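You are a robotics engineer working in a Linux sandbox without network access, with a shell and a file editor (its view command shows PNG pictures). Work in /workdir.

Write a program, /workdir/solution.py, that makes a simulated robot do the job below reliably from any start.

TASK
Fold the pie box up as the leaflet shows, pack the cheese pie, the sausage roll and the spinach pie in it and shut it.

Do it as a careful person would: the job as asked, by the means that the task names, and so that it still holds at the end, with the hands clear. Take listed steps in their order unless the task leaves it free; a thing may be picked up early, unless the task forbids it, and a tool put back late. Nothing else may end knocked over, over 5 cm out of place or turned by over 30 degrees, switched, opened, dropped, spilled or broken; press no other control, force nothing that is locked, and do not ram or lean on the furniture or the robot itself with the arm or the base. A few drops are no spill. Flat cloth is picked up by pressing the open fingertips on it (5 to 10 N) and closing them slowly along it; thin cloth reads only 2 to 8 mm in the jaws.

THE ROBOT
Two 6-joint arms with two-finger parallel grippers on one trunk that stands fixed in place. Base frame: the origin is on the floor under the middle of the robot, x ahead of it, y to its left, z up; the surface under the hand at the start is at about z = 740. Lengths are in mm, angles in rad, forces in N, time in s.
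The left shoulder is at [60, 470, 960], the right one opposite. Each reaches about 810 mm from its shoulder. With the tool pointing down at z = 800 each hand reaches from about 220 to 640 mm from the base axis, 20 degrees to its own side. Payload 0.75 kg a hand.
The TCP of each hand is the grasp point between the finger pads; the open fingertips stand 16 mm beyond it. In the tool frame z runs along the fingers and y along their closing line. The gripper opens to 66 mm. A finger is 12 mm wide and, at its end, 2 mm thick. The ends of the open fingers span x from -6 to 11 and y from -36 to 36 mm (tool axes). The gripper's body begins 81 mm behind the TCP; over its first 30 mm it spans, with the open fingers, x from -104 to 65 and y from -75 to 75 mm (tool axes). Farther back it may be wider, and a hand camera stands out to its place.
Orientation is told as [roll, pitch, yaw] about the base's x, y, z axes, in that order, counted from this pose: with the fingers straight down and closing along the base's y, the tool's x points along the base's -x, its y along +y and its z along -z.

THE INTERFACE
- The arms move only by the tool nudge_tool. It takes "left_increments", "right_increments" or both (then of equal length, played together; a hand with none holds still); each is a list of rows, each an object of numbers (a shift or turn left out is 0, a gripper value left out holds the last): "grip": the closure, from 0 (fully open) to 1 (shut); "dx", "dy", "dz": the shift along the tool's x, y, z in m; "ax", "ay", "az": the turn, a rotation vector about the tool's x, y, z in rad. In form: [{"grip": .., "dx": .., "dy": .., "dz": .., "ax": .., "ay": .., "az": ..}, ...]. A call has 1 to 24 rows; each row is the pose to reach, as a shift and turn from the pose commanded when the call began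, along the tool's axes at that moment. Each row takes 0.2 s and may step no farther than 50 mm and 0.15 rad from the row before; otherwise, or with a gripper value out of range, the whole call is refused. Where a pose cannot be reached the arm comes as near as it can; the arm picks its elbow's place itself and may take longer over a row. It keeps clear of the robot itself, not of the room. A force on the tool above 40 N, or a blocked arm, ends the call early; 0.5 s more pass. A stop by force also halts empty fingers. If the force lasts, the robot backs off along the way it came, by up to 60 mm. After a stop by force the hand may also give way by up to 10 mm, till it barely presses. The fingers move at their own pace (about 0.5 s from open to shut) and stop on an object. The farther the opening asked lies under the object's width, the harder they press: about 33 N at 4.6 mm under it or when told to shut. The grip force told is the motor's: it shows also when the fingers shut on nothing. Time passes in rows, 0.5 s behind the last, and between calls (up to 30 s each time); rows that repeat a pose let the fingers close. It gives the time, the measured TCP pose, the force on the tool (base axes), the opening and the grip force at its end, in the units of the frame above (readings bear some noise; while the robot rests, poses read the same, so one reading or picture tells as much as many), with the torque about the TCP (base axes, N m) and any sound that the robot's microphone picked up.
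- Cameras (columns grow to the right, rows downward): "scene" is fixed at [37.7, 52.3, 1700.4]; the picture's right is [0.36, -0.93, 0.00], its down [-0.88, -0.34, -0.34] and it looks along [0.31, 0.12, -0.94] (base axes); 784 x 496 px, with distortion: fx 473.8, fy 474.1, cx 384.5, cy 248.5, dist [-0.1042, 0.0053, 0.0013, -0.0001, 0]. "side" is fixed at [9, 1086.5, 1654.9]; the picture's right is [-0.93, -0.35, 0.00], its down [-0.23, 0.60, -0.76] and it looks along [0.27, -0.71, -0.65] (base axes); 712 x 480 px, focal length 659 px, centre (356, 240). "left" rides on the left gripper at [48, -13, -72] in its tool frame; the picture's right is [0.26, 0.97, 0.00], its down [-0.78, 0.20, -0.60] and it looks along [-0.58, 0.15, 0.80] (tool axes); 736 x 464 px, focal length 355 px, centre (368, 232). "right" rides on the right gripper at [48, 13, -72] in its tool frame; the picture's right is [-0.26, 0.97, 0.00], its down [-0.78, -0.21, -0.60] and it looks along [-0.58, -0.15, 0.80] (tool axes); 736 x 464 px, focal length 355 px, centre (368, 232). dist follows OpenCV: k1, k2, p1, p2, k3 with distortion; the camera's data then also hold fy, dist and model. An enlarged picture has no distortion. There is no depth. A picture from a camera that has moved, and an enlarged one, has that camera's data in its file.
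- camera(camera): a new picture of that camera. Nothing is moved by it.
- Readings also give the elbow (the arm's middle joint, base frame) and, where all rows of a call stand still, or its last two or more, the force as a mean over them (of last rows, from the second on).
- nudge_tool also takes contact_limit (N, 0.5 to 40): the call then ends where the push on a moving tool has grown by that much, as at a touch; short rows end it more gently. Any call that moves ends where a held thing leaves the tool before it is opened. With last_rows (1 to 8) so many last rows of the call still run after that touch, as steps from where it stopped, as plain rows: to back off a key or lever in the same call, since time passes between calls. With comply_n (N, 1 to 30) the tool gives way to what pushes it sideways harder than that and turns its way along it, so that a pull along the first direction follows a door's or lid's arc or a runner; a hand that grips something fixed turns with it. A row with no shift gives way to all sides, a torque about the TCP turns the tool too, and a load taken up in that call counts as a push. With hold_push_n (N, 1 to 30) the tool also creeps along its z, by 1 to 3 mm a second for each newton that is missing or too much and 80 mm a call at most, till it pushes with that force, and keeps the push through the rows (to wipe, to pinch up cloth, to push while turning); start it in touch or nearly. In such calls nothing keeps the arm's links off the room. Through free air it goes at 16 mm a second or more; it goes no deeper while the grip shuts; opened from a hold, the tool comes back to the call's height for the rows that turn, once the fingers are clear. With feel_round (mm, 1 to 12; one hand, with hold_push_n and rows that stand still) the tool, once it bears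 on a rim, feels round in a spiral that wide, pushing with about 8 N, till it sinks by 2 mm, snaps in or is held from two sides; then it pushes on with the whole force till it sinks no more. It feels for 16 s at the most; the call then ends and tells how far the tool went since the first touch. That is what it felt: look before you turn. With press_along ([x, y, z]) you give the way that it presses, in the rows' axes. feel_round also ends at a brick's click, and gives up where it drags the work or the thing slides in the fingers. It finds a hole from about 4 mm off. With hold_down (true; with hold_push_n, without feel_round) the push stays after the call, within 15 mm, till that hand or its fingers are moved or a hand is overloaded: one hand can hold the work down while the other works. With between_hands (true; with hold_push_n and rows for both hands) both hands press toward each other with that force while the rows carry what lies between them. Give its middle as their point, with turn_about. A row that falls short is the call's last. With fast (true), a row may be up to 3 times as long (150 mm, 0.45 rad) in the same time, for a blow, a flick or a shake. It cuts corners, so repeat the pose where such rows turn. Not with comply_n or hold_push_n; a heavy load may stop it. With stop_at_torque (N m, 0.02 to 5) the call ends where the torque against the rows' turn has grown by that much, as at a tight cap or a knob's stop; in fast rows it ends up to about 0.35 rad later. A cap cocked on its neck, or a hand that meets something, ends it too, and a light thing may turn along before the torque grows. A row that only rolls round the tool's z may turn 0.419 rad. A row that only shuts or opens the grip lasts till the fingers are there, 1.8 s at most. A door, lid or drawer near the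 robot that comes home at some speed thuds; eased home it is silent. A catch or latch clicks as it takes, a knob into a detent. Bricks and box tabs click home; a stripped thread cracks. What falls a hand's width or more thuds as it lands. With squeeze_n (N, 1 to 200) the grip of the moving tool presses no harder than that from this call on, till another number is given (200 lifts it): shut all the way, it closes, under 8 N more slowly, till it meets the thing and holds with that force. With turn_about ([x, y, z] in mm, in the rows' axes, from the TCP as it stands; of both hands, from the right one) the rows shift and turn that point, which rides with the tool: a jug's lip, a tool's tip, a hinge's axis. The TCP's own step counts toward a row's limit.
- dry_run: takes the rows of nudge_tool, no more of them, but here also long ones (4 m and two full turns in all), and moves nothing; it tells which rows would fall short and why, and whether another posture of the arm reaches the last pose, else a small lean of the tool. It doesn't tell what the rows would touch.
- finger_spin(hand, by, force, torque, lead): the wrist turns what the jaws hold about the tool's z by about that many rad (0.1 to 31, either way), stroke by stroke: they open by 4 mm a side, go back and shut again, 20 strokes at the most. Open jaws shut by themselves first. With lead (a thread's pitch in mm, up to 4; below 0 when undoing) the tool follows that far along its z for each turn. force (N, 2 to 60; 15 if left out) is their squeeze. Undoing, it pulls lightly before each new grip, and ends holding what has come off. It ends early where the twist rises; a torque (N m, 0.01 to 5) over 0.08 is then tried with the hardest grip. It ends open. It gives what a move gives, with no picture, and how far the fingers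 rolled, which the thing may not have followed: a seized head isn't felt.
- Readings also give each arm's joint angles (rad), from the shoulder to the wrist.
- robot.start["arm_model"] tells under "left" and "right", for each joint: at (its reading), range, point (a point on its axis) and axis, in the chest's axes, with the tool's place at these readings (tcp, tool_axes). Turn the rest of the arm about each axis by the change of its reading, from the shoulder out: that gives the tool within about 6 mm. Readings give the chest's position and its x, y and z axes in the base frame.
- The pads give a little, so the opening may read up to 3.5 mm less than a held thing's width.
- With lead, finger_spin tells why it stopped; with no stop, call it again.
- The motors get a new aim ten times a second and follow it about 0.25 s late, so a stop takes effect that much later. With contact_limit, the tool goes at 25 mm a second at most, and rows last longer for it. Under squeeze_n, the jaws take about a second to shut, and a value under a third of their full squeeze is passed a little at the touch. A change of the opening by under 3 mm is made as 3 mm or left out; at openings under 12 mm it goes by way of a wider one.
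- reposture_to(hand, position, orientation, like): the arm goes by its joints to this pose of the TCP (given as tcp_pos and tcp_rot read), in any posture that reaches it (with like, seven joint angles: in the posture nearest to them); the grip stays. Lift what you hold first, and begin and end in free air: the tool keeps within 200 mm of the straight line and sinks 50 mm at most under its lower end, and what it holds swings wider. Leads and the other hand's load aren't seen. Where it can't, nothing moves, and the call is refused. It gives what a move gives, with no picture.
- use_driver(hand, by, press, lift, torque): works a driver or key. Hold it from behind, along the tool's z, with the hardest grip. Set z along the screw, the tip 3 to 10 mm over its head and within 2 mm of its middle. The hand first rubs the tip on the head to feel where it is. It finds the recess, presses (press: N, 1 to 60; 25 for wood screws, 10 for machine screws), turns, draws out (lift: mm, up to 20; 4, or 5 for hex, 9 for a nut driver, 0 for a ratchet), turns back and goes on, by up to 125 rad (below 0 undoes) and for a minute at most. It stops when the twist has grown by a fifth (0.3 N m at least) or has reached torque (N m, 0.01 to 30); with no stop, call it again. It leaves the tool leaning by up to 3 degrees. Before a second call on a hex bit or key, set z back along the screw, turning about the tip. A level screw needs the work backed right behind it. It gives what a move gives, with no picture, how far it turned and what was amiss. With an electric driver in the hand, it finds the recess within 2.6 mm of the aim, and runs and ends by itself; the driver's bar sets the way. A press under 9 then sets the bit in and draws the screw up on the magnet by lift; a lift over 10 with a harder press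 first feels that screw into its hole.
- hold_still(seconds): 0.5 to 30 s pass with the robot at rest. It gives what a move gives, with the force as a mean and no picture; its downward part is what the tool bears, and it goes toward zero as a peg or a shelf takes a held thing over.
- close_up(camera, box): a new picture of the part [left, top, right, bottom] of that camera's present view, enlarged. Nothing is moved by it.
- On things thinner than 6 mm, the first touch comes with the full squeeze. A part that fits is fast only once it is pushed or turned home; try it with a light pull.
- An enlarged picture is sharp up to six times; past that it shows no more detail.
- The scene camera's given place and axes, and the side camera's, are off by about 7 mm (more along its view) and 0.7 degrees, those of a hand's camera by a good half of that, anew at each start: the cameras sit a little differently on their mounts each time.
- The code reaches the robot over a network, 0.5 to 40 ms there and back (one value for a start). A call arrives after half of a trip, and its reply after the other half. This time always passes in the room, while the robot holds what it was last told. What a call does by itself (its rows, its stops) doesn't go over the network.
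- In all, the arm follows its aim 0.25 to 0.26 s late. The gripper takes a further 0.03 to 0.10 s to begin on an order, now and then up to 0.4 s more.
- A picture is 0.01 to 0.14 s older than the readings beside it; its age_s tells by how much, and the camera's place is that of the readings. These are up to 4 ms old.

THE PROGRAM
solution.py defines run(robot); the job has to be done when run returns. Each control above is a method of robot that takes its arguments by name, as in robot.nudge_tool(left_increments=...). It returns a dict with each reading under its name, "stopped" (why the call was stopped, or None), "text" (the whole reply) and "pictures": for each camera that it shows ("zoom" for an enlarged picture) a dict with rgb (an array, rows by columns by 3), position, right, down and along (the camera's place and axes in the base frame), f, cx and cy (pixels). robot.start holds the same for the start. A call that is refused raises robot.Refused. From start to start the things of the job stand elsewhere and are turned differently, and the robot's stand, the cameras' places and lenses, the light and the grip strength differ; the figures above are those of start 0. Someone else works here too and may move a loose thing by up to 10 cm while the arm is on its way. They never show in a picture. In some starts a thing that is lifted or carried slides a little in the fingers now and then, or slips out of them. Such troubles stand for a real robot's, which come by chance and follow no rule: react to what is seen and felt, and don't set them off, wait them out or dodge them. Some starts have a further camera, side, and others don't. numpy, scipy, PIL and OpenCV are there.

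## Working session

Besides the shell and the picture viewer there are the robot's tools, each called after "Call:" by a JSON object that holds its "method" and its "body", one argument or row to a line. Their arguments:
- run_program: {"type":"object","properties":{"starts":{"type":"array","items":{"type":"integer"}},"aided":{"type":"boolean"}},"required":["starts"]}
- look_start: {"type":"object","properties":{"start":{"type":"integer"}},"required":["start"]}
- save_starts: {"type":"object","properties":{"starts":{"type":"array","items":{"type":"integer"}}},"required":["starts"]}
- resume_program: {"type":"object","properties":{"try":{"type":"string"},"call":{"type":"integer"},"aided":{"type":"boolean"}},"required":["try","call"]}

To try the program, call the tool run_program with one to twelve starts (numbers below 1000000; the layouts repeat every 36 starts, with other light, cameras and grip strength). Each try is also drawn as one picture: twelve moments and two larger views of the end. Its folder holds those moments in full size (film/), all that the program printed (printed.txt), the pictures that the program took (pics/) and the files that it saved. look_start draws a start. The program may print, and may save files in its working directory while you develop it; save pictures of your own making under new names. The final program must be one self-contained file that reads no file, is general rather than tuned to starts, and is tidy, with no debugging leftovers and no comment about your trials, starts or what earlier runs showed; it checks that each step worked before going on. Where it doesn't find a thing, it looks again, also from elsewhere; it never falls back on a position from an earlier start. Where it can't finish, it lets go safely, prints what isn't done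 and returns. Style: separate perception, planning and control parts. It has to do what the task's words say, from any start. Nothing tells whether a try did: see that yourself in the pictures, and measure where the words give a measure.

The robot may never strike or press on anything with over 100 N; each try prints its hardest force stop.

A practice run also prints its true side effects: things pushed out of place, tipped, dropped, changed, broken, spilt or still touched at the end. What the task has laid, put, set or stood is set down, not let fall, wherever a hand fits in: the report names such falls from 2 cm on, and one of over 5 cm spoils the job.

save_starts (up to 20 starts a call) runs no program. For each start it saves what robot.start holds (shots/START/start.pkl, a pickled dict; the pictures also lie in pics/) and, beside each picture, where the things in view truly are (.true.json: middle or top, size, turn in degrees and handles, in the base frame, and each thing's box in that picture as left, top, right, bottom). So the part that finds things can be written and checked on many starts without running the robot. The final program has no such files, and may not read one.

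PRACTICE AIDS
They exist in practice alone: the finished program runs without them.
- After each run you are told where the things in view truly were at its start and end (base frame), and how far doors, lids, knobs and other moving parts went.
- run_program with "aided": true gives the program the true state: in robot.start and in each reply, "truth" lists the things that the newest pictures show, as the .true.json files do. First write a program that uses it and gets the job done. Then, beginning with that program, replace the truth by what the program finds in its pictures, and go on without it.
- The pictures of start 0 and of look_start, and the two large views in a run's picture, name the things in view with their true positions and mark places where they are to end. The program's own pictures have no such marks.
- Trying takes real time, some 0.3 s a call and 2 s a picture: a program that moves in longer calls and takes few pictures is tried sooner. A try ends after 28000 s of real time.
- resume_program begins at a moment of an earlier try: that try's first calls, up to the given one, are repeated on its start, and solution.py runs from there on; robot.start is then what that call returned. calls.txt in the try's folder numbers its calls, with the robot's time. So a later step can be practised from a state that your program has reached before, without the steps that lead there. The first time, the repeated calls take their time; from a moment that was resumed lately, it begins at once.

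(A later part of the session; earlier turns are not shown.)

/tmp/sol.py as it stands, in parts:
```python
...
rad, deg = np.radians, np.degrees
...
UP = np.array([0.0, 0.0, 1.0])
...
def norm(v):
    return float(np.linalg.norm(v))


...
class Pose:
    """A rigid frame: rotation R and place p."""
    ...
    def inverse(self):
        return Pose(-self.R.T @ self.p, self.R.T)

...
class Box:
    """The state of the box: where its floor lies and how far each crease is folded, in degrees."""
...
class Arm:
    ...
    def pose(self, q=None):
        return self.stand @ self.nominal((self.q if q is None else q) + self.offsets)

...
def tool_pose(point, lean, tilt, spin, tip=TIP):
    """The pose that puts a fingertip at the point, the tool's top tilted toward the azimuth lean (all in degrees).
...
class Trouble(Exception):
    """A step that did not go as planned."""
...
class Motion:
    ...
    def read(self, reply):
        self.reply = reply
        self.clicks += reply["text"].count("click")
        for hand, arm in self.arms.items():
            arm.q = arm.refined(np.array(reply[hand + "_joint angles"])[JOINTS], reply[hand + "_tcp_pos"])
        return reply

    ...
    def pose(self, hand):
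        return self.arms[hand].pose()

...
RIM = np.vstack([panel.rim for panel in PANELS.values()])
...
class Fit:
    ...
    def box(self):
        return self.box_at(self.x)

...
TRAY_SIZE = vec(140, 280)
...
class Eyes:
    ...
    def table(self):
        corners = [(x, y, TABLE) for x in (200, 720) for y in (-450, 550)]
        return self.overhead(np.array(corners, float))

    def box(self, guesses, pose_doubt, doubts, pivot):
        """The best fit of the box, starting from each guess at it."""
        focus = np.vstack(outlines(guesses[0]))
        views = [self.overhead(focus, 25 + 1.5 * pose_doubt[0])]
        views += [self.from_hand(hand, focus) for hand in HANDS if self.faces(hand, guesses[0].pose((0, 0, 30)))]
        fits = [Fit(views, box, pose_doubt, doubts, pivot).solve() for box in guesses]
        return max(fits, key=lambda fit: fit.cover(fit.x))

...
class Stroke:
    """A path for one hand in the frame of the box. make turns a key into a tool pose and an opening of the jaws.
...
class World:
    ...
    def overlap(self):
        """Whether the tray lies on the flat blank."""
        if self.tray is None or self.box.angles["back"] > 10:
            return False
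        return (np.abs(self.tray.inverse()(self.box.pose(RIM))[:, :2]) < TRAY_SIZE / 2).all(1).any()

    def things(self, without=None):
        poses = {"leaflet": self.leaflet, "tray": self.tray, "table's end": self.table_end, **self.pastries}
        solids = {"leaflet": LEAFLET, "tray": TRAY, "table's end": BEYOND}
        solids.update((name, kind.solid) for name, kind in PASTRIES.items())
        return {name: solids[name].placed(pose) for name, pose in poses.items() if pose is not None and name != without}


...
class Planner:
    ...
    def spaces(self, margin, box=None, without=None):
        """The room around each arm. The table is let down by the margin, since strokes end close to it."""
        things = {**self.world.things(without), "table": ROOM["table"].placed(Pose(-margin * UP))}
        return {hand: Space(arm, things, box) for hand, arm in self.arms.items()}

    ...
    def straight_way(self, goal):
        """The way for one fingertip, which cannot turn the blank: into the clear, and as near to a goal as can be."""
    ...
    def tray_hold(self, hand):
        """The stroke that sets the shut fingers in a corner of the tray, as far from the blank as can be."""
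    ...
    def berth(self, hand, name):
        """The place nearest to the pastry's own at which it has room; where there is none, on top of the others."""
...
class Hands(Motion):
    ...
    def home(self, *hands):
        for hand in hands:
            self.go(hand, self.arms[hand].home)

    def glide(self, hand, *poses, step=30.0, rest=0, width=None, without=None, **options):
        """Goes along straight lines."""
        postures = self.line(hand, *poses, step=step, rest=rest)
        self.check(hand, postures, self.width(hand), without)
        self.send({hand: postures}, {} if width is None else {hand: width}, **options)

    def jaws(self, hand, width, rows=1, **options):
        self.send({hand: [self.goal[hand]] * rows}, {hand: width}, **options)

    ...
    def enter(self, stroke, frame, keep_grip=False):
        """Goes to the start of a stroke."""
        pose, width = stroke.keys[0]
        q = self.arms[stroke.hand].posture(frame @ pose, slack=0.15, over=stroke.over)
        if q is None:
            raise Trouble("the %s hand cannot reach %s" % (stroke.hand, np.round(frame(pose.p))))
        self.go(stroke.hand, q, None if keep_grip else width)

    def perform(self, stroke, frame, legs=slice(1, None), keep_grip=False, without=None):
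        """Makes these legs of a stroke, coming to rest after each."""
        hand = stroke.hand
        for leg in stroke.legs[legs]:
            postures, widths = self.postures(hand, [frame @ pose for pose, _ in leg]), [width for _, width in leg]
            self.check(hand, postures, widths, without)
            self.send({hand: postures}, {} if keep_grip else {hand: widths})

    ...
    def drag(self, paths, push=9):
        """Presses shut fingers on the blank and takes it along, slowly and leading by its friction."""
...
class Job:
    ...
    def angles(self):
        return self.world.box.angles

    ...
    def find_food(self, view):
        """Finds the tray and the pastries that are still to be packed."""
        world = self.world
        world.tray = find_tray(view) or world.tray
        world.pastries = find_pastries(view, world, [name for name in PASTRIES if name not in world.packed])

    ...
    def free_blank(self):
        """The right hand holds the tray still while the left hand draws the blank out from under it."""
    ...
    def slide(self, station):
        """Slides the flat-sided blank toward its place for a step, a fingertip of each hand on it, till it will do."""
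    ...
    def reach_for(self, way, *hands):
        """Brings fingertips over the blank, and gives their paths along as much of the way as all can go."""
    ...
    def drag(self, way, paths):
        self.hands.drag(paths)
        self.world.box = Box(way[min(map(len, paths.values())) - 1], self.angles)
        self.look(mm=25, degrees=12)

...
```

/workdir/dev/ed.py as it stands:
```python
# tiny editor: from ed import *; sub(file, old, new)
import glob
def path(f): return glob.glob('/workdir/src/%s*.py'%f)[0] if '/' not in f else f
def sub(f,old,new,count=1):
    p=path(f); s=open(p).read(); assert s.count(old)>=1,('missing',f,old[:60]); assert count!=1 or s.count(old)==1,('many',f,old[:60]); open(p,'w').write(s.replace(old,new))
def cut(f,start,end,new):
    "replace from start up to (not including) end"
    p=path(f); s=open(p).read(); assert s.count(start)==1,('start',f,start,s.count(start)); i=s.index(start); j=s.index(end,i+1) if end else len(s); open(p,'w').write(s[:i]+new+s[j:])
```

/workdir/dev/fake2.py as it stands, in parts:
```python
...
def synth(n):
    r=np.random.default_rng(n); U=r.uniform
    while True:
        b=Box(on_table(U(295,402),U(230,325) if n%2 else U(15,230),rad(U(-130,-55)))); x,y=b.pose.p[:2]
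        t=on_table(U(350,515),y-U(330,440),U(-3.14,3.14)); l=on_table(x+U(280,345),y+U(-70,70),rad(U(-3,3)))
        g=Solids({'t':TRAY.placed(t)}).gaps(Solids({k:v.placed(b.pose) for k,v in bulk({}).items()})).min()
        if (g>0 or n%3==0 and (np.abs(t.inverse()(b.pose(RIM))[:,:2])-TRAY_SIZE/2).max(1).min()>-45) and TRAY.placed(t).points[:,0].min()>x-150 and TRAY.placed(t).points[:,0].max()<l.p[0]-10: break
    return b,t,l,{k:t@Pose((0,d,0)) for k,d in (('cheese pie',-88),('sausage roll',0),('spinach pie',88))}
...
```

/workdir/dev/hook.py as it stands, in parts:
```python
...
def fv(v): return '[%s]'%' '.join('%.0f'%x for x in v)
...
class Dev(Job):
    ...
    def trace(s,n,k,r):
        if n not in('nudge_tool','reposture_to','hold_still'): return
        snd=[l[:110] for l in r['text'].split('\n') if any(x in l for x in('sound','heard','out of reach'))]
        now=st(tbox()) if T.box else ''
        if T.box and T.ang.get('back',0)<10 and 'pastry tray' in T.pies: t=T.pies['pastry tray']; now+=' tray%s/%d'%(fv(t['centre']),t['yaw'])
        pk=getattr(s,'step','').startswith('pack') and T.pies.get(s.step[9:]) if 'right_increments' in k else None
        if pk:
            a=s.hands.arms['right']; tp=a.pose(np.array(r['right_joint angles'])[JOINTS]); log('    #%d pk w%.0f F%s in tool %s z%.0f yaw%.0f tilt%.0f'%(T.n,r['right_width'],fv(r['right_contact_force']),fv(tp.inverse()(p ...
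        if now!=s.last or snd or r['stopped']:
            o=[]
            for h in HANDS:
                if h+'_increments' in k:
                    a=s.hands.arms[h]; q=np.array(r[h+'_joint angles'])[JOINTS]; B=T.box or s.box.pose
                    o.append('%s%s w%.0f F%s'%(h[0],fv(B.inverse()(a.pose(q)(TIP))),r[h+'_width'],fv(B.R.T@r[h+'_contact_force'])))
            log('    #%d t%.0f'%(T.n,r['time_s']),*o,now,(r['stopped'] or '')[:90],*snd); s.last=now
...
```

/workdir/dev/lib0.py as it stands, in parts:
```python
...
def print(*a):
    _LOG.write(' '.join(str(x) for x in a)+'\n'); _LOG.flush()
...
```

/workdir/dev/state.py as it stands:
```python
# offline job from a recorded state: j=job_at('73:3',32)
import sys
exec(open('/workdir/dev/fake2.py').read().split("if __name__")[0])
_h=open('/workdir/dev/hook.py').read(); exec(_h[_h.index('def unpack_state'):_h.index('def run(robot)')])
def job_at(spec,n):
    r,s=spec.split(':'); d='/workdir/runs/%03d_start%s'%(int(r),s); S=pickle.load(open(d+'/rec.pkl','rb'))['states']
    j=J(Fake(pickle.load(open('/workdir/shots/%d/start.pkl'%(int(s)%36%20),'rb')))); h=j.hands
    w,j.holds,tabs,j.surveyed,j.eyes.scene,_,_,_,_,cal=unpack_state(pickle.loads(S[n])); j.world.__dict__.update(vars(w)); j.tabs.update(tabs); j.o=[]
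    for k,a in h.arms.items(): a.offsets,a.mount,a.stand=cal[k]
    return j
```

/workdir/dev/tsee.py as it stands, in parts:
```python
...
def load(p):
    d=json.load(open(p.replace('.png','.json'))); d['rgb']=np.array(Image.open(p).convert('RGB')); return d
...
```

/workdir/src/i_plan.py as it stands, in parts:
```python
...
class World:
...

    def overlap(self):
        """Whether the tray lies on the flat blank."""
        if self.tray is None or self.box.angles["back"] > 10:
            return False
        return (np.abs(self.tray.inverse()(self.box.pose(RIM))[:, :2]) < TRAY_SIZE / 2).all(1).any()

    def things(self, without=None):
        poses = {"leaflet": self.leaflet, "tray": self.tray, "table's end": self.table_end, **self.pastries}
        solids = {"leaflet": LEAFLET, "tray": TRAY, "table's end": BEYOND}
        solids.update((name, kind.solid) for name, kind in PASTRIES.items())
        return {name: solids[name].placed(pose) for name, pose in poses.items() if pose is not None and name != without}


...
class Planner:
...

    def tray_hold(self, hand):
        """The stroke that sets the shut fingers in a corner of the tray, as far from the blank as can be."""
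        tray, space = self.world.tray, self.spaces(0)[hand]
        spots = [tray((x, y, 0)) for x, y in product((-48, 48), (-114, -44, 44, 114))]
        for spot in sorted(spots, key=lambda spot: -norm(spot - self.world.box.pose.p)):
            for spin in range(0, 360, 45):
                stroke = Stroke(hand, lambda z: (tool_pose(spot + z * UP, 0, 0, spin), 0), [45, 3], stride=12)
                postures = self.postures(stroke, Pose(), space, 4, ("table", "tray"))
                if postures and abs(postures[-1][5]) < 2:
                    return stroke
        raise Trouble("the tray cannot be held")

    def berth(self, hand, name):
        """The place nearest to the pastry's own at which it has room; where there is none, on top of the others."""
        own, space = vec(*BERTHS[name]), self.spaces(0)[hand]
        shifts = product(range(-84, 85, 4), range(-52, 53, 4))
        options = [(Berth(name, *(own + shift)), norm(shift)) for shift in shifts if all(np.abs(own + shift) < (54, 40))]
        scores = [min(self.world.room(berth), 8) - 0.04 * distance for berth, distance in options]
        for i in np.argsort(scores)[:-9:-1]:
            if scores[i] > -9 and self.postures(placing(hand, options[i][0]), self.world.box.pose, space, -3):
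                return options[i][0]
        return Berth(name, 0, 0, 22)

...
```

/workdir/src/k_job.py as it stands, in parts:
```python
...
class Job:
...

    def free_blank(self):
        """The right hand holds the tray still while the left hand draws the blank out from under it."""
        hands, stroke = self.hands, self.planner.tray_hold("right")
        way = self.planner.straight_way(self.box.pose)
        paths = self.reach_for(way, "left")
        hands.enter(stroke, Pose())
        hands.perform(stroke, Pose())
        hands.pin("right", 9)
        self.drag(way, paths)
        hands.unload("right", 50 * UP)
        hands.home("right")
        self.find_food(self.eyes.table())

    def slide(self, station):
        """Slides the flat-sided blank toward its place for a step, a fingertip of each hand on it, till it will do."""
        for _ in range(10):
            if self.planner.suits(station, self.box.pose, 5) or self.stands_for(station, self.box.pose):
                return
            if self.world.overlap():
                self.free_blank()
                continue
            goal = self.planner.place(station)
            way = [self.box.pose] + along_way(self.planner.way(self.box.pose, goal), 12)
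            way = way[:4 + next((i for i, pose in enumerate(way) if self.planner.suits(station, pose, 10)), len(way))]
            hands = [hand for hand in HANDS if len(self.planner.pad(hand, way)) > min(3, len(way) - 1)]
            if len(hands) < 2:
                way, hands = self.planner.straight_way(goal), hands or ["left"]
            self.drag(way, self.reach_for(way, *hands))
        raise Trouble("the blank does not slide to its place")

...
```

```bash
cd /workdir && cat > /tmp/t.py <<'E'
import json,glob,numpy as np
TR=json.load(open('/workdir/dev/trays.json')); LF=json.load(open('/workdir/dev/leaflets.json'))
for s in range(20):
    t=json.load(open(glob.glob('/workdir/shots/%d/pics/*scene.true.json'%s)[0]))
    t=t if isinstance(t,list) else t.get('things',t)
    d={x['name']:x for x in t}
    b=d['pie box']
    print(s,'box',b['centre'][:2],round(b['yaw']),'tray',np.round(TR[s]),np.round(np.array(TR[s][:2])-b['centre'][:2]),'lf',np.round(LF[s]),[round(float(np.hypot(d[n]['centre'][0]-60,d[n]['centre'][1]+470))) for n in('cheese pie','sausage roll','spinach pie') if n in d])
E
python3 /tmp/t.py;  cat > /tmp/t2.py <<'E'
exec(open('/workdir/dev/state.py').read())
b,t,l,p=synth(101); print(b.pose.p,t.p,{k:(v.p,np.hypot(v.p[0]-60,v.p[1]+470)) for k,v in p.items()})
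E
python3 /tmp/t2.py
```

```text
0 box [322.0, 276.0] -76 tray [388. -57. -78.] [  66. -333.] lf [616. 244.   0.] [462, 527, 598]
1 box [371.0, 172.0] -96 tray [ 455. -255.   54.] [  84. -427.] lf [665. 168.  -2.] [494, 450, 419]
2 box [310.0, 160.0] -111 tray [ 382. -193. -175.] [  72. -353.] lf [622. 118.   0.] [481, 425, 381]
3 box [343.0, 175.0] -70 tray [ 381. -159. -163.] [  38. -334.] lf [669. 214.  -3.] [494, 447, 414]
4 box [361.0, 217.0] -76 tray [ 408. -161.  -85.] [  47. -378.] lf [652. 130.  -1.] [398, 465, 538]
5 box [319.0, 163.0] -57 tray [ 363. -197. -124.] [  44. -360.] lf [618. 150.   0.] [396, 408, 437]
6 box [361.0, 111.0] -65 tray [ 455. -234.  106.] [  94. -345.] lf [655. 102.  -2.] [545, 460, 375]
7 box [301.0, 275.0] -129 tray [ 408. -107.   88.] [ 107. -382.] lf [609. 224.  -2.] [565, 503, 449]
8 box [362.0, 20.0] -126 tray [ 514. -311.   78.] [ 152. -331.] lf [652.  74.   0.] [558, 481, 408]
9 box [384.0, 315.0] -69 tray [452. -59. -29.] [  68. -374.] lf [675. 252.  -2.] [483, 568, 654]
10 box [351.0, 91.0] -82 tray [ 388. -267. -109.] [  37. -358.] lf [649.  32.  -4.] [337, 386, 446]
11 box [345.0, 310.0] -81 tray [ 450. -110.  -70.] [ 105. -420.] lf [664. 254.   0.] [450, 531, 614]
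12 box [372.0, 92.0] -66 tray [ 422. -263. -169.] [  50. -355.] lf [658. 120.  -0.] [453, 417, 398]
13 box [361.0, 277.0] -72 tray [ 354. -155.  161.] [  -7. -432.] lf [662. 228.  -1.] [513, 431, 352]
14 box [307.0, 180.0] -98 tray [ 459. -136. -114.] [ 152. -316.] lf [606. 378.   1.] [487, 520, 565]
15 box [361.0, 146.0] -85 tray [ 409. -246.   73.] [  48. -392.] lf [664. 120.   1.] [476, 415, 363]
16 box [308.0, 130.0] -88 tray [ 363. -268. -101.] [  55. -398.] lf [607.  74.  -2.] [308, 364, 431]
17 box [318.0, 54.0] -116 tray [ 355. -257. -105.] [  37. -311.] lf [619. 112.   2.] [315, 363, 425]
18 box [402.0, 286.0] -104 tray [447. -64. -70.] [  45. -350.] lf [712. 236.   0.] [483, 561, 640]
19 box [295.0, 202.0] -95 tray [443. -72. -75.] [ 148. -274.] lf [618. 294.  -2.] [480, 552, 629]
[319.  306.5 740. ] [427.7 -26.9 740. ] {'cheese pie': (array([481.8,  42.5, 740. ]), np.float64(663.8023378624554)), 'sausage roll': (array([427.7, -26.9, 740. ]), np.float64(575.8376239858999)), 'spinach pie': (array([373.6, -96.3, 740. ]), np.float64(487.88563684924344))}
```

```bash
cd /workdir && V=1 ./lg 76:17 | cut -c1-200 | sed -n 1,44p; V=1 ./lg 73:17 | cut -c1-200 | sed -n 4,24p
```

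```text
runs/076_start17
== find the things  #0 t0 cpu1 box(318,54,-116)  
    #1 t3 l[-362 -163 279] w66 F[-1 3 2] r[448 230 280] w66 F[-2 2 1] box(318,54,-116)  tray[355 -257 745]/-105 
  cal left [ 0.9 -0.  -0.1 -6.  -0.7  0.4] [-0.3  0.3 10.7] [-1.9 -1.1 -1.6]
  cal right [-0.3 -0.1 -0.   1.1  0.9 -1.8] [-2.9 -0.2  4.5] [ 2.4  0.9 -0.4]
  blank err [-3.8 -1.8  0. ] [ 0.  0. -1.] leaflet [607.2 232.  740. ] tray [ 347. -249.  740.] ['cheese pie', 'sausage roll', 'spinach pie']
== raise the back wall  #32 t63 cpu7 box(318,54,-116)  
  look #34 v1 ag0.96/355 0.3s d[-4 -2 0] r[-0 0 -1] 
    #40 t81 l[-199 2 1] w0 F[-1 -6 10] box(318,53,-116)  tray[355 -257 745]/-105 
    #41 t85 l[-218 -20 2] w0 F[0 -1 10] box(317,58,-115)  tray[356 -255 745]/-106 
  look #43 v1 ag0.96/361 0.5s d[-4 -2 0] r[-0 0 -1] 
  look #49 v1 ag0.96/354 0.3s d[-4 -2 0] r[-0 0 -1] 
    #58 t109 l[-216 -12 1] w0 F[-0 -0 12] box(317,59,-115)  tray[356 -255 745]/-106 
  look #60 v1 ag0.96/361 0.4s d[-4 -3 0] r[-0 0 -1] 
  look #66 v1 ag0.96/354 0.3s d[-4 -3 0] r[-0 0 -1] 
    #75 t133 l[-216 -14 2] w0 F[-0 0 11] box(317,60,-115)  tray[356 -254 745]/-106 
  look #77 v1 ag0.96/360 0.4s d[-4 -3 0] r[-0 0 -1] 
  look #83 v1 ag0.95/353 0.3s d[-4 -2 0] r[-0 0 -1] 
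    #92 t156 l[-216 -14 1] w0 F[0 -1 9] box(317,62,-115)  tray[356 -254 745]/-107 
  look #94 v1 ag0.96/360 0.5s d[-4 -2 0] r[-0 0 -0] 
  look #100 v1 ag0.96/353 0.3s d[-3 -2 0] r[-0 0 -0] 
    #108 t177 l[-200 -2 2] w0 F[-1 -5 10] box(317,61,-115)  tray[356 -254 745]/-107 
    #109 t182 l[-230 -22 -0] w0 F[-2 -3 11] box(317,63,-115)  tray[356 -253 745]/-107 
  look #111 v1 ag0.96/362 0.5s d[-4 -2 0] r[-0 0 -0] 
  look #117 v1 ag0.96/354 0.3s d[-4 -2 0] r[-0 0 -0] 
    #126 t205 l[-215 -12 1] w0 F[0 -0 11] box(317,65,-114)  tray[357 -252 745]/-107 
  look #128 v1 ag0.96/362 0.4s d[-4 -2 0] r[-0 0 -1] 
  look #134 v1 ag0.96/355 0.3s d[-4 -2 0] r[-0 0 -1] 
    #142 t228 l[-213 -14 1] w0 F[1 -4 11] box(318,69,-114)  tray[359 -250 745]/-108 
  look #144 v1 ag0.96/368 0.5s d[-4 -2 0] r[-0 0 -0] 
  look #150 v1 ag0.96/361 0.3s d[-3 -2 0] r[-0 0 -0] 
    #159 t253 l[-214 -14 1] w0 F[1 -2 10] box(317,79,-111)  tray[362 -246 745]/-111 
  look #161 v1 ag0.96/374 0.5s d[-4 -2 0] r[-0 0 -1] 
  look #167 v1 ag0.96/368 0.2s d[-4 -2 0] r[-0 0 -1] 
    #174 t276 l[-223 -23 1] w0 F[-0 -1 12] box(316,81,-111)  tray[362 -245 745]/-111 
  look #176 v1 ag0.96/376 0.4s d[-4 -2 0] r[-0 0 -1] 
  look #182 v1 ag0.96/366 0.3s d[-4 -2 0] r[-0 0 -0] 
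    #191 t301 l[-222 -21 1] w0 F[2 -3 11] box(315,84,-110)  tray[363 -244 745]/-112 
  look #193 v1 ag0.96/375 0.4s d[-4 -1 0] r[-0 0 -1] 
!! raise the back wall: the blank does not slide to its place slide<raise_wall
  look #201 v1 ag0.96/375 0.6s d[-5 -1 0] r[-0 0 -1] 
== raise the back wall  #201 t315 cpu22 box(315,84,-110)  
  look #203 v1 ag0.97/370 0.3s d[-5 -1 0] r[-0 0 -1] 
    #210 t332 l[-199 -0 1] w0 F[-2 -7 10] box(315,84,-110)  tray[363 -243 745]/-112 
  cal left [ 0.9 -0.  -0.1 -6.  -0.7  0.4] [-0.1  0.2 10.5] [-2.  -1.1 -1.6]
  cal right [-0.3 -0.1 -0.1  1.1  1.  -1.8] [-2.9 -0.3  4.6] [ 2.4  0.9 -0.4]
  blank err [-3.9 -1.7  0. ] [ 0.  0. -1.] leaflet [609.3 230.  740. ] tray [ 347. -249.  740.] ['cheese pie', 'sausage roll', 'spinach pie']
== raise the back wall  #32 t64 cpu8 box(318,54,-116)  
  look #36 v2 ag0.88/364 0.6s d[-4 -2 -0] r[-0 0 -1] 
    #42 t84 l[-222 -28 1] w0 F[-1 3 14] r[153 5 1] w0 F[-4 2 11] box(308,147,-101)  
    #43 t85 l[-224 -36 47] w0 F[-1 1 -3] r[160 2 46] w0 F[-1 -0 -3] box(307,146,-101)  
  look #45 v2 ag0.96/407 0.6s d[-4 -0 -0] r[-0 -0 -1] 
  look #51 v2 ag0.98/448 0.4s d[-4 0 -0] r[-0 0 -1] 
    #53 t99 r[117 85 1] w0 F[-2 2 12] box(307,145,-101)  
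    #54 t100 r[118 86 1] w0 F[4 1 22] box(307,146,-101)  
  look #56 v2 ag0.97/403 0.4s d[-4 0 -0] r[-0 -0 -1] 
    #62 t110 l[-77 74 32] w66 F[-2 -4 2] box(307,145,-101) LBE=14 
  look #65 v2 ag0.97/398 0.7s d[-5 -0 -0] r[-0 -0 -0] 
  look #67 v2 ag0.98/399 0.4s d[-5 -0 -0] r[-0 -0 -0] 
    #73 t123 l[-79 77 32] w66 F[-2 -4 1] box(307,145,-101) LBE=73 
    #74 t124 l[-91 77 54] w66 F[3 5 -2] box(307,145,-101) LBE=35 
  look #76 v2 ag0.98/393 0.7s d[-5 -0 -0] r[-0 -0 -0] 
    #77 t127 r[138 89 49] w0 F[-4 1 -3] box(307,146,-101) LBE=35 
  look #83 v2 ag0.99/547 0.5s d[-4 -1 0] r[0 -0 -0] 
    #86 t146 l[-112 88 20] w1 F[-0 5 0] box(305,144,-101) LBE=42 
```

View /workdir/runs/076_start17/film.png

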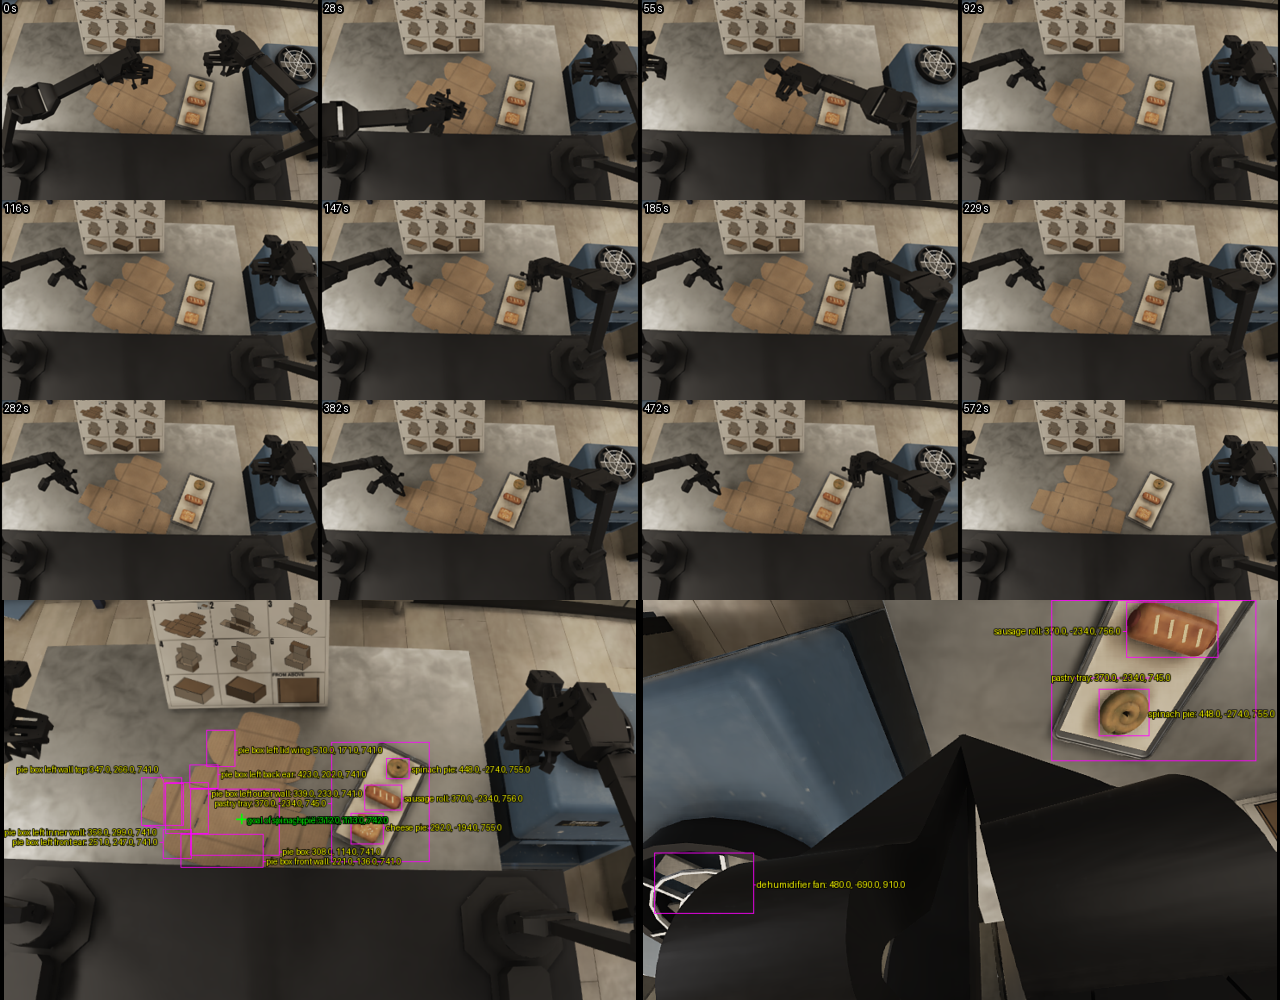

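```bash
cd /workdir && cat > /tmp/e.py <<'E'
import sys; sys.path.insert(0,'/workdir/dev')
from ed import *
cut('i_','    def overlap(self):','    def things(','''    def overlap(self):
        """Those points of the flat blank's outline on which the tray lies."""
        if self.tray is None or self.box.angles["back"] > 10:
            return []
        return [point for point in self.box.pose(RIM) if all(np.abs(self.tray.inverse()(point)[:2]) < TRAY_SIZE / 2)]

''')
cut('i_','    def tray_hold(','    def berth(','''    def tray_grip(self, hand):
        """The stroke that sets the jaws astride the tray's rim, as near as can be to where it lies on the blank."""
        tray, space, under = self.world.tray, self.spaces(0)[hand], np.mean(self.world.overlap(), 0)
        x, y = TRAY_SIZE / 2 - 4
        spots = [(tray((s * x, along, 0)), 90) for s in (-1, 1) for along in range(-110, 111, 22)]
        spots += [(tray((along, s * y, 0)), 0) for s in (-1, 1) for along in (-40, 0, 40)]
        spots.sort(key=lambda pair: norm(pair[0] - under))
        for (spot, along), tilt, spin in product(spots[:8], (0, 20, -20, 35, -35), (90, -90)):
            lean = deg(Box(tray).yaw) + along
            stroke = Stroke(hand, lambda z: (tool_pose(spot + z * UP, lean, tilt, spin), 38), [45, 4], stride=12)
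            postures = self.postures(stroke, Pose(), space, 3, ("table", "tray"))
            if postures and abs(postures[-1][5]) < 2.2:
                return stroke
        raise Trouble("the tray cannot be lifted off the blank")

''')
cut('k_','    def free_blank(','    def slide(','''    def free_blank(self):
        """The right hand lifts the tray's edge a little while the left hand draws the blank out from under it."""
        hands, stroke = self.hands, self.planner.tray_grip("right")
        way = self.planner.straight_way(self.box.pose)
        paths = self.reach_for(way, "left")
        hands.enter(stroke, Pose())
        hands.perform(stroke, Pose())
        hands.jaws("right", 0, 3)
        hands.glide("right", stroke.end + 14 * UP, step=5)
        self.drag(way, paths)
        hands.glide("right", stroke.end, step=5)
        hands.jaws("right", stroke.keys[0][1], 3)
        hands.glide("right", stroke.start)
        hands.home("right")
        self.find_food(self.eyes.table())

''')
sub('/workdir/dev/hook.py',"' tray%s/%d'%(fv(t['centre']),t['yaw'])","' tray%s/%d/%d'%(fv(t['centre']),t['yaw'],t['tilt'])")
E
python3 /tmp/e.py; ./fk 3 12 17 102 108 2>&1 | cut -c1-330; ./mk stop="raise the front"
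```

```text
3 y175 ty-5 views right 4 t753 cpu12
17 y54 ty-153 t756 cpu11
108 y151 ty-49 t727 cpu10
12 y92 ty-112 t747 cpu12
102 y141 ty-112 views right 4 t723 cpu11
```

Call:
{"method": "run_program", "body": {
  "starts": [17,39,12],
  "aided": true
}}

```text
start 17: the program ran to its end; ended at 222 s after 123 calls; force stops 0; side effects: none; picture: runs/077_start17/film.png
truly, at the start (base frame, mm): pie box middle [318.0, 54.0, 741.0], turned -116.0 degrees; cheese pie middle [270.0, -235.0, 755.0], turned -105.0 degrees; pie box inside top [322.0, 52.0, 742.0], turned -116.0 degrees; sausage roll middle [355.0, -258.0, 756.0], turned -105.0 degrees; spinach pie middle [440.0, -280.0, 755.0], turned -105.0 degrees; pie box back wall middle [399.0, 13.0, 741.0], turned to 0.0 degrees (shut 90.0, open 0.0); pastry tray middle [355.0, -257.0, 745.0], turned -105.0 degrees; pie box right back ear middle [347.0, -89.0, 741.0], turned to 0.0 degrees (shut 90.0, open 0.0); pie box right outer wall middle [264.0, -57.0, 741.0], turned to 0.1 degrees (shut 90.0, open 0.0); pie box left back ear middle [449.0, 116.0, 741.0], turned to 0.0 degrees (shut 90.0, open 0.0); pie box front wall middle [238.0, 94.0, 741.0], turned to -0.0 degrees (shut 90.0, open 0.0); pie box lid middle [479.0, -27.0, 741.0], turned to 0.0 degrees (shut 90.0, open 0.0); pie box left outer wall middle [373.0, 164.0, 741.0], turned to -0.0 degrees (shut 90.0, open 0.0); pie box right wall top middle [248.0, -87.0, 741.0], turned to -0.1 degrees (shut 90.0, open 0.0); pie box right front ear middle [188.0, -9.0, 741.0], turned to -0.0 degrees (shut 90.0, open 0.0); pie box right lid wing middle [433.0, -123.0, 741.0], turned to 0.0 degrees (shut 90.0, open 0.0)
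truly, at the end (base frame, mm): pie box middle [408.0, 213.0, 741.0], turned -117.0 degrees; cheese pie middle [269.0, -231.0, 754.0], turned -105.0 degrees; pie box inside top [411.0, 211.0, 742.0], turned -117.0 degrees; sausage roll middle [354.0, -256.0, 755.0], turned -105.0 degrees; spinach pie middle [439.0, -279.0, 754.0], turned -105.0 degrees; pie box left lid wing middle [515.0, 279.0, 864.0], turned to 0.1 degrees (shut 90.0, open 0.0); dehumidifier fan middle [480.0, -690.0, 910.0], turned to -0.0 degrees (shut 0.0, open 360.0); pie box left front ear middle [380.0, 355.0, 742.0], turned to 0.9 degrees (shut 90.0, open 0.0); pie box tuck flap middle [470.0, 181.0, 948.0], turned to -0.0 degrees (shut 90.0, open 0.0); pie box left inner wall middle [494.0, 383.0, 742.0], turned to 1.0 degrees (shut 90.0, open 0.0); pie box left wall top middle [479.0, 353.0, 741.0], turned to 0.9 degrees (shut 90.0, open 0.0); pie box left outer wall middle [463.0, 323.0, 741.0], turned to 0.0 degrees (shut 90.0, open 0.0); pastry tray middle [354.0, -257.0, 744.0], turned -105.0 degrees; pie box lid middle [466.0, 183.0, 862.0], turned to 1.0 degrees (shut 90.0, open 0.0); pie box front wall middle [327.0, 254.0, 741.0], turned to 0.4 degrees (shut 90.0, open 0.0); pie box left back ear middle [512.0, 289.0, 771.0], turned to 4.6 degrees (shut 90.0, open 0.0)
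truly, parts that move: pie box back wall turns from 90 (shut) to 0 (open) degrees: 0 at the start, 0 to 147.1 on the way, 86.2 at the end; pie box right back ear turns from 90 (shut) to 0 (open) degrees: 0 at the start, -19.3 to 0.5 on the way, -6.9 at the end; pie box right outer wall turns from 90 (shut) to 0 (open) degrees: 0.1 at the start, -0.1 to 0.6 on the way, 0.6 at the end; pie box left back ear turns from 90 (shut) to 0 (open) degrees: 0 at the start, -26.8 to 77 on the way, 4.6 at the end; pie box front wall turns from 90 (shut) to 0 (open) degrees: -0 at the start, -0 to 2.1 on the way, 0.4 at the end; pie box lid turns from 90 (shut) to 0 (open) degrees: 0 at the start, -0.2 to 1.8 on the way, 1 at the end; pie box left outer wall turns from 90 (shut) to 0 (open) degrees: -0 at the start, -0.6 to 2.9 on the way, 0 at the end; pie box right wall top turns from 90 (shut) to 0 (open) degrees: -0.1 at the start, -0.3 to -0 on the way, -0.2 at the end

start 39: the program ran to its end; ended at 213 s after 121 calls; force stops 0; side effects: none; picture: runs/077_start39/film.png
truly, at the start (base frame, mm): pie box middle [343.0, 175.0, 741.0], turned -70.0 degrees; cheese pie middle [356.0, -75.0, 756.0], turned -163.0 degrees; pie box inside top [347.0, 177.0, 742.0], turned -70.0 degrees; sausage roll middle [381.0, -159.0, 756.0], turned -163.0 degrees; spinach pie middle [406.0, -243.0, 754.0], turned -163.0 degrees; pastry tray middle [381.0, -159.0, 745.0], turned -163.0 degrees; pie box front wall middle [259.0, 145.0, 741.0], turned to 0.1 degrees (shut 90.0, open 0.0); pie box right front ear middle [299.0, 38.0, 741.0], turned to -0.0 degrees (shut 90.0, open 0.0); pie box right inner wall middle [409.0, -4.0, 741.0], turned to -0.0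 degrees (shut 90.0, open 0.0); pie box right outer wall middle [385.0, 60.0, 741.0], turned to 0.0 degrees (shut 90.0, open 0.0); pie box right wall top middle [397.0, 28.0, 741.0], turned to -0.0 degrees (shut 90.0, open 0.0); pie box left front ear middle [221.0, 253.0, 741.0], turned to -0.0 degrees (shut 90.0, open 0.0); pie box right back ear middle [466.0, 98.0, 741.0], turned to -0.0 degrees (shut 90.0, open 0.0); pie box back wall middle [429.0, 206.0, 741.0], turned to -0.1 degrees (shut 90.0, open 0.0); pie box left outer wall middle [301.0, 291.0, 741.0], turned to -0.0 degrees (shut 90.0, open 0.0); pie box left wall top middle [290.0, 323.0, 741.0], turned to 0.0 degrees (shut 90.0, open 0.0)
truly, at the end (base frame, mm): pie box middle [419.0, 234.0, 741.0], turned -114.0 degrees; cheese pie middle [346.0, -78.0, 754.0], turned -163.0 degrees; pie box inside top [422.0, 232.0, 742.0], turned -114.0 degrees; sausage roll middle [374.0, -161.0, 755.0], turned -162.0 degrees; spinach pie middle [399.0, -246.0, 754.0], turned -163.0 degrees; dehumidifier fan middle [530.0, -590.0, 910.0], turned to -0.0 degrees (shut 0.0, open 360.0); pie box left lid wing middle [520.0, 306.0, 864.0], turned to 0.1 degrees (shut 90.0, open 0.0); pie box tuck flap middle [480.0, 207.0, 948.0], turned to -0.0 degrees (shut 90.0, open 0.0); pie box left front ear middle [383.0, 374.0, 742.0], turned to 1.1 degrees (shut 90.0, open 0.0); pie box lid middle [477.0, 208.0, 862.0], turned to 1.2 degrees (shut 90.0, open 0.0); pie box left wall top middle [482.0, 378.0, 741.0], turned to 0.9 degrees (shut 90.0, open 0.0); pie box left inner wall middle [495.0, 409.0, 742.0], turned to 1.1 degrees (shut 90.0, open 0.0); pie box left outer wall middle [468.0, 346.0, 741.0], turned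 to 0.2 degrees (shut 90.0, open 0.0); pie box front wall middle [336.0, 270.0, 741.0], turned to 0.7 degrees (shut 90.0, open 0.0); dehumidifier switch middle [401.0, -770.0, 915.0], turned to -0.0 degrees (shut 0.0, open 56.0); pie box left back ear middle [518.0, 315.0, 771.0], turned to 2.5 degrees (shut 90.0, open 0.0)
truly, parts that move: pie box front wall turns from 90 (shut) to 0 (open) degrees: 0.1 at the start, 0.1 to 1.8 on the way, 0.7 at the end; pie box right front ear turns from 90 (shut) to 0 (open) degrees: -0 at the start, -0 to -0 on the way, 0 at the end; pie box right inner wall turns from 90 (shut) to 0 (open) degrees: -0 at the start, -0.1 to 0.3 on the way, 0.2 at the end; pie box right outer wall turns from 90 (shut) to 0 (open) degrees: 0 at the start, 0 to 0.1 on the way, 0 at the end; pie box right wall top turns from 90 (shut) to 0 (open) degrees: -0 at the start, -0.3 to -0 on the way, -0.2 at the end; pie box left front ear turns from 90 (shut) to 0 (open) degrees: -0 at the start, -0 to 1.7 on the way, 1.1 at the end; pie box right back ear turns from 90 (shut) to 0 (open) degrees: -0 at the start, -21 to 0.9 on the way, -7.9 at the end; pie box back wall turns from 90 (shut) to 0 (open) degrees: -0.1 at the start, -0.1 to 148 on the way, 87 at the end

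start 12: the program ran to its end; ended at 231 s after 127 calls; force stops 0; side effects: none; picture: runs/077_start12/film.png
truly, at the start (base frame, mm): pie box middle [372.0, 92.0, 741.0], turned -66.0 degrees; cheese pie middle [406.0, -177.0, 756.0], turned -169.0 degrees; pie box inside top [375.0, 94.0, 742.0], turned -66.0 degrees; sausage roll middle [422.0, -263.0, 756.0], turned -169.0 degrees; spinach pie middle [439.0, -349.0, 754.0], turned -169.0 degrees; pastry tray middle [422.0, -263.0, 745.0], turned -169.0 degrees; pie box front wall middle [290.0, 55.0, 741.0], turned to 0.0 degrees (shut 90.0, open 0.0); pie box left front ear middle [243.0, 160.0, 741.0], turned to 0.0 degrees (shut 90.0, open 0.0); pie box right front ear middle [338.0, -48.0, 741.0], turned to 0.0 degrees (shut 90.0, open 0.0); pie box left outer wall middle [321.0, 204.0, 741.0], turned to 0.0 degrees (shut 90.0, open 0.0); pie box right outer wall middle [423.0, -19.0, 741.0], turned to 0.1 degrees (shut 90.0, open 0.0); pie box right inner wall middle [451.0, -81.0, 741.0], turned to -0.1 degrees (shut 90.0, open 0.0); dehumidifier fan middle [530.0, -690.0, 910.0], turned to -0.0 degrees (shut 0.0, open 360.0); pie box left wall top middle [307.0, 236.0, 741.0], turned to -0.0 degrees (shut 90.0, open 0.0); pie box right wall top middle [437.0, -51.0, 741.0], turned to -0.2 degrees (shut 90.0, open 0.0); pie box back wall middle [454.0, 130.0, 741.0], turned to -0.1 degrees (shut 90.0, open 0.0)
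truly, at the end (base frame, mm): pie box middle [402.0, 217.0, 741.0], turned -116.0 degrees; cheese pie middle [406.0, -181.0, 754.0], turned -169.0 degrees; pie box inside top [406.0, 215.0, 742.0], turned -116.0 degrees; sausage roll middle [422.0, -266.0, 755.0], turned -168.0 degrees; spinach pie middle [438.0, -351.0, 754.0], turned -168.0 degrees; pie box left lid wing middle [507.0, 284.0, 864.0], turned to 0.1 degrees (shut 90.0, open 0.0); pie box tuck flap middle [464.0, 186.0, 948.0], turned to 0.0 degrees (shut 90.0, open 0.0); pie box left front ear middle [372.0, 358.0, 742.0], turned to 1.0 degrees (shut 90.0, open 0.0); pie box left inner wall middle [486.0, 388.0, 742.0], turned to 1.0 degrees (shut 90.0, open 0.0); dehumidifier fan middle [530.0, -690.0, 910.0], turned to -0.0 degrees (shut 0.0, open 360.0); pie box left wall top middle [471.0, 358.0, 741.0], turned to 1.1 degrees (shut 90.0, open 0.0); pie box lid middle [461.0, 188.0, 862.0], turned to 1.0 degrees (shut 90.0, open 0.0); pie box left outer wall middle [456.0, 327.0, 741.0], turned to 0.0 degrees (shut 90.0, open 0.0); pie box front wall middle [321.0, 256.0, 741.0], turned to 0.6 degrees (shut 90.0, open 0.0); pie box left back ear middle [505.0, 294.0, 771.0], turned to 4.5 degrees (shut 90.0, open 0.0); pastry tray middle [424.0, -270.0, 744.0], turned -169.0 degrees
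truly, parts that move: pie box front wall turns from 90 (shut) to 0 (open) degrees: 0 at the start, 0 to 2 on the way, 0.6 at the end; pie box left front ear turns from 90 (shut) to 0 (open) degrees: 0 at the start, 0 to 2.5 on the way, 1 at the end; pie box right front ear turns from 90 (shut) to 0 (open) degrees: 0 at the start, 0 to 0 on the way, 0 at the end; pie box left outer wall turns from 90 (shut) to 0 (open) degrees: 0 at the start, -0.5 to 2.6 on the way, 0 at the end; pie box right outer wall turns from 90 (shut) to 0 (open) degrees: 0.1 at the start, -0 to 0.6 on the way, 0.3 at the end; pie box right inner wall turns from 90 (shut) to 0 (open) degrees: -0.1 at the start, -0.1 to 0.4 on the way, 0.1 at the end; dehumidifier fan turns from 0 (shut) to 360 (open) degrees: -0 at the start, -0 to -0 on the way, -0 at the end; pie box left wall top turns from 90 (shut) to 0 (open) degrees: -0 at the start, -0.2 to 7.9 on the way, 1.1 at the end
```

```bash
cd /workdir && for s in 17 39 12; do V=1 ./lg 77:$s | grep -v "look #" | cut -c1-170 | sed -n 7,19p; echo; done; V=1 ./lg 76:36 | grep -B12 -A4 "not come along" | cut -c1-200
```

```text
== raise the back wall  #37 t78 cpu5 box(318,54,-116)  
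    #42 t90 r[210 38 5] w3 F[1 -0 9] box(317,51,-116)  tray[355 -255 745]/-105/0 
    #43 t91 r[213 39 15] w3 F[-4 1 -5] box(317,51,-116)  tray[355 -257 750]/-105/3 
    #45 t94 l[-203 2 1] w0 F[-1 -7 11] box(317,50,-116)  tray[355 -257 751]/-105/3 
    #46 t99 l[-210 -7 1] w0 F[-1 -5 10] box(310,76,-115)  tray[354 -257 751]/-105/3 
    #47 t100 l[-211 -12 42] w0 F[0 3 -2] box(309,76,-115)  tray[354 -257 751]/-105/3 
    #49 t101 r[233 52 3] w3 F[2 -0 5] box(309,76,-115)  tray[354 -257 744]/-105/0 
    #62 t121 l[-214 -21 1] w0 F[3 7 11] r[166 10 1] w0 F[9 -3 10] box(304,149,-102)  tray[354 -257 744]/-105/0 
    #63 t123 l[-216 -25 1] w0 F[-2 -2 12] r[164 14 0] w0 F[-2 3 13] box(302,158,-101)  tray[354 -257 744]/-105/0 
    #64 t124 l[-219 -27 46] w0 F[-0 1 -4] r[170 12 44] w0 F[-0 -0 -4] box(300,156,-101)  tray[354 -257 744]/-105/0 
    #83 t149 l[-78 77 33] w66 F[-3 -3 1] box(300,155,-100) LBE=13 tray[354 -257 744]/-105/0 
    #94 t161 l[-74 77 33] w66 F[-3 -4 1] box(300,155,-100) LBE=77 tray[354 -257 744]/-105/0 
    #95 t163 l[-86 78 53] w66 F[3 4 -2] box(300,155,-100) LBE=37 tray[354 -257 744]/-105/0 

== raise the back wall  #32 t63 cpu4 box(343,175,-70)  
    #37 t75 r[283 -9 6] w3 F[0 0 6] box(342,175,-71)  tray[376 -161 745]/-163/0 
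    #38 t76 r[286 -14 10] w3 F[-1 1 -5] box(342,175,-71)  tray[372 -164 747]/-163/2 
    #40 t79 l[-195 -5 2] w0 F[-2 -0 8] box(342,175,-71)  tray[372 -164 747]/-163/3 
    #41 t84 l[-206 -2 2] w0 F[6 1 10] box(340,223,-70)  tray[372 -163 748]/-163/3 
    #42 t86 l[-206 -2 2] w0 F[-2 1 7] box(340,225,-70)  tray[372 -163 748]/-163/3 
    #43 t87 l[-207 -5 52] w0 F[1 1 -3] box(340,225,-70)  tray[372 -163 748]/-164/3 
    #45 t88 r[332 -31 4] w3 F[2 -3 6] box(340,225,-70)  tray[374 -161 744]/-163/0 
    #46 t90 r[332 -32 4] w38 F[1 -2 0] box(340,225,-70)  tray[371 -163 744]/-163/0 
    #56 t104 l[-194 -4 2] w0 F[-3 -3 10] r[196 2 2] w0 F[6 -7 10] box(340,226,-70)  tray[371 -163 744]/-163/0 
    #57 t110 l[-188 21 1] w0 F[-2 -7 10] r[194 -10 2] w0 F[2 8 10] box(336,239,-84)  tray[371 -163 744]/-163/0 
    #58 t112 l[-185 35 2] w0 F[-1 3 8] r[194 -13 2] w0 F[0 1 12] box(329,243,-87)  tray[371 -163 744]/-163/0 
    #59 t113 l[-187 33 54] w0 F[-1 2 -2] r[201 -21 29] w0 F[-3 2 -3] box(327,239,-87)  tray[371 -163 744]/-163/0 

== raise the back wall  #37 t78 cpu4 box(372,92,-66)  
    #42 t92 r[201 -106 5] w38 F[1 -1 5] box(372,92,-66)  tray[422 -263 746]/-169/1 
    #43 t93 r[199 -106 5] w2 F[1 -1 6] box(372,92,-66)  tray[421 -259 746]/-170/1 
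    #44 t94 r[200 -107 15] w2 F[-3 2 -5] box(372,92,-66)  tray[420 -260 749]/-169/2 
    #47 t102 l[-203 7 3] w0 F[-3 -0 11] box(367,118,-66)  tray[420 -260 749]/-169/2 
    #50 t104 r[225 -113 5] w2 F[3 -5 8] box(367,118,-66)  tray[420 -260 744]/-169/0 
    #51 t106 r[223 -113 5] w38 F[2 -3 4] box(367,118,-66)  tray[424 -270 744]/-169/0 
    #63 t123 l[-191 6 3] w0 F[-4 -1 8] r[196 1 2] w0 F[2 -5 11] box(368,118,-66)  tray[424 -270 744]/-169/0 
    #64 t128 l[-201 17 3] w0 F[0 -6 10] r[185 -13 1] w0 F[-1 7 6] box(359,161,-82)  tray[424 -270 744]/-169/0 
    #65 t130 l[-202 19 3] w0 F[-4 3 12] r[182 -17 2] w0 F[1 -1 10] box(357,166,-84)  tray[424 -270 744]/-169/0 
    #66 t131 l[-202 18 52] w0 F[-0 2 -2] r[188 -24 33] w0 F[-3 4 -2] box(355,164,-84)  tray[424 -270 744]/-169/0 
    #86 t157 l[-72 79 34] w66 F[-4 -4 0] box(355,164,-84) LBE=13 tray[424 -270 744]/-169/0 
    #97 t170 l[-69 81 34] w66 F[-4 -4 1] box(355,164,-84) LBE=75 tray[424 -270 744]/-169/0 

    #144 t260 l[-113 -43 29] w1 F[1 -1 1] box(418,274,-108) z2 tilt2 FW=144 BW=81 LFE=-27 RBE=-8 
    #145 t270 box(418,274,-108) z2 tilt2 FW=144 BW=81 LFE=-27 RFE=-7 RBE=-8 
    #146 t273 l[-116 -56 32] w1 F[3 -3 2] box(414,272,-109) z2 tilt2 FW=105 BW=81 LFE=-4 RBE=-8 
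    #147 t274 l[-116 -56 37] w28 F[3 -2 3] box(414,272,-109) FW=88 BW=80 RBE=-8 
    #148 t275 l[-161 -54 57] w28 F[2 -3 2] box(415,273,-109) FW=86 BW=80 RBE=-8 
  look #152 v1 ag0.99/504 0.5s d[3 -8 -0] r[-0 -0 -0] 
== fold the right back ear in  #152 t284 cpu23 box(415,273,-109) FW=86 BW=80 RBE=-8 
  look #155 v2 ag0.98/521 0.5s d[3 -7 -0] r[-0 -0 -0] 
    #157 t290 l[-32 -68 43] w1 F[-2 1 5] box(414,273,-109) FW=85 BW=80 RBE=-8 
    #158 t291 l[-32 -65 43] w1 F[0 -3 1] box(414,273,-109) FW=90 BW=80 RBE=-8 
    #159 t296 l[-25 -73 45] w1 F[-1 4 -1] box(395,179,-101) z15 tilt11 FW=80 BW=72 RBE=-8 
  look #161 v2 ag0.81/315 0.6s d[1 -2 -13] r[6 -0 1] FW+7 BW-4 RBE+6 
!! fold the right back ear in: the box has not come along carry<fold_ear
    #162 t298 l[-27 -63 46] w1 F[-4 -3 8] box(397,159,-100) z3 tilt3 FW=93 BW=74 RBE=-8 
    #163 t299 l[-23 -66 44] w28 F[-0 -2 0] box(396,162,-100) FW=86 BW=74 RBE=-8 
  look #168 v1 ag0.88/393 0.6s d[-1 -7 0] r[0 -0 -0] 
== fold the right back ear in  #168 t306 cpu25 box(396,162,-100) FW=86 BW=74 RBE=-8 
```

```bash
cd /workdir && ./mk
```

```text
(no output)
```

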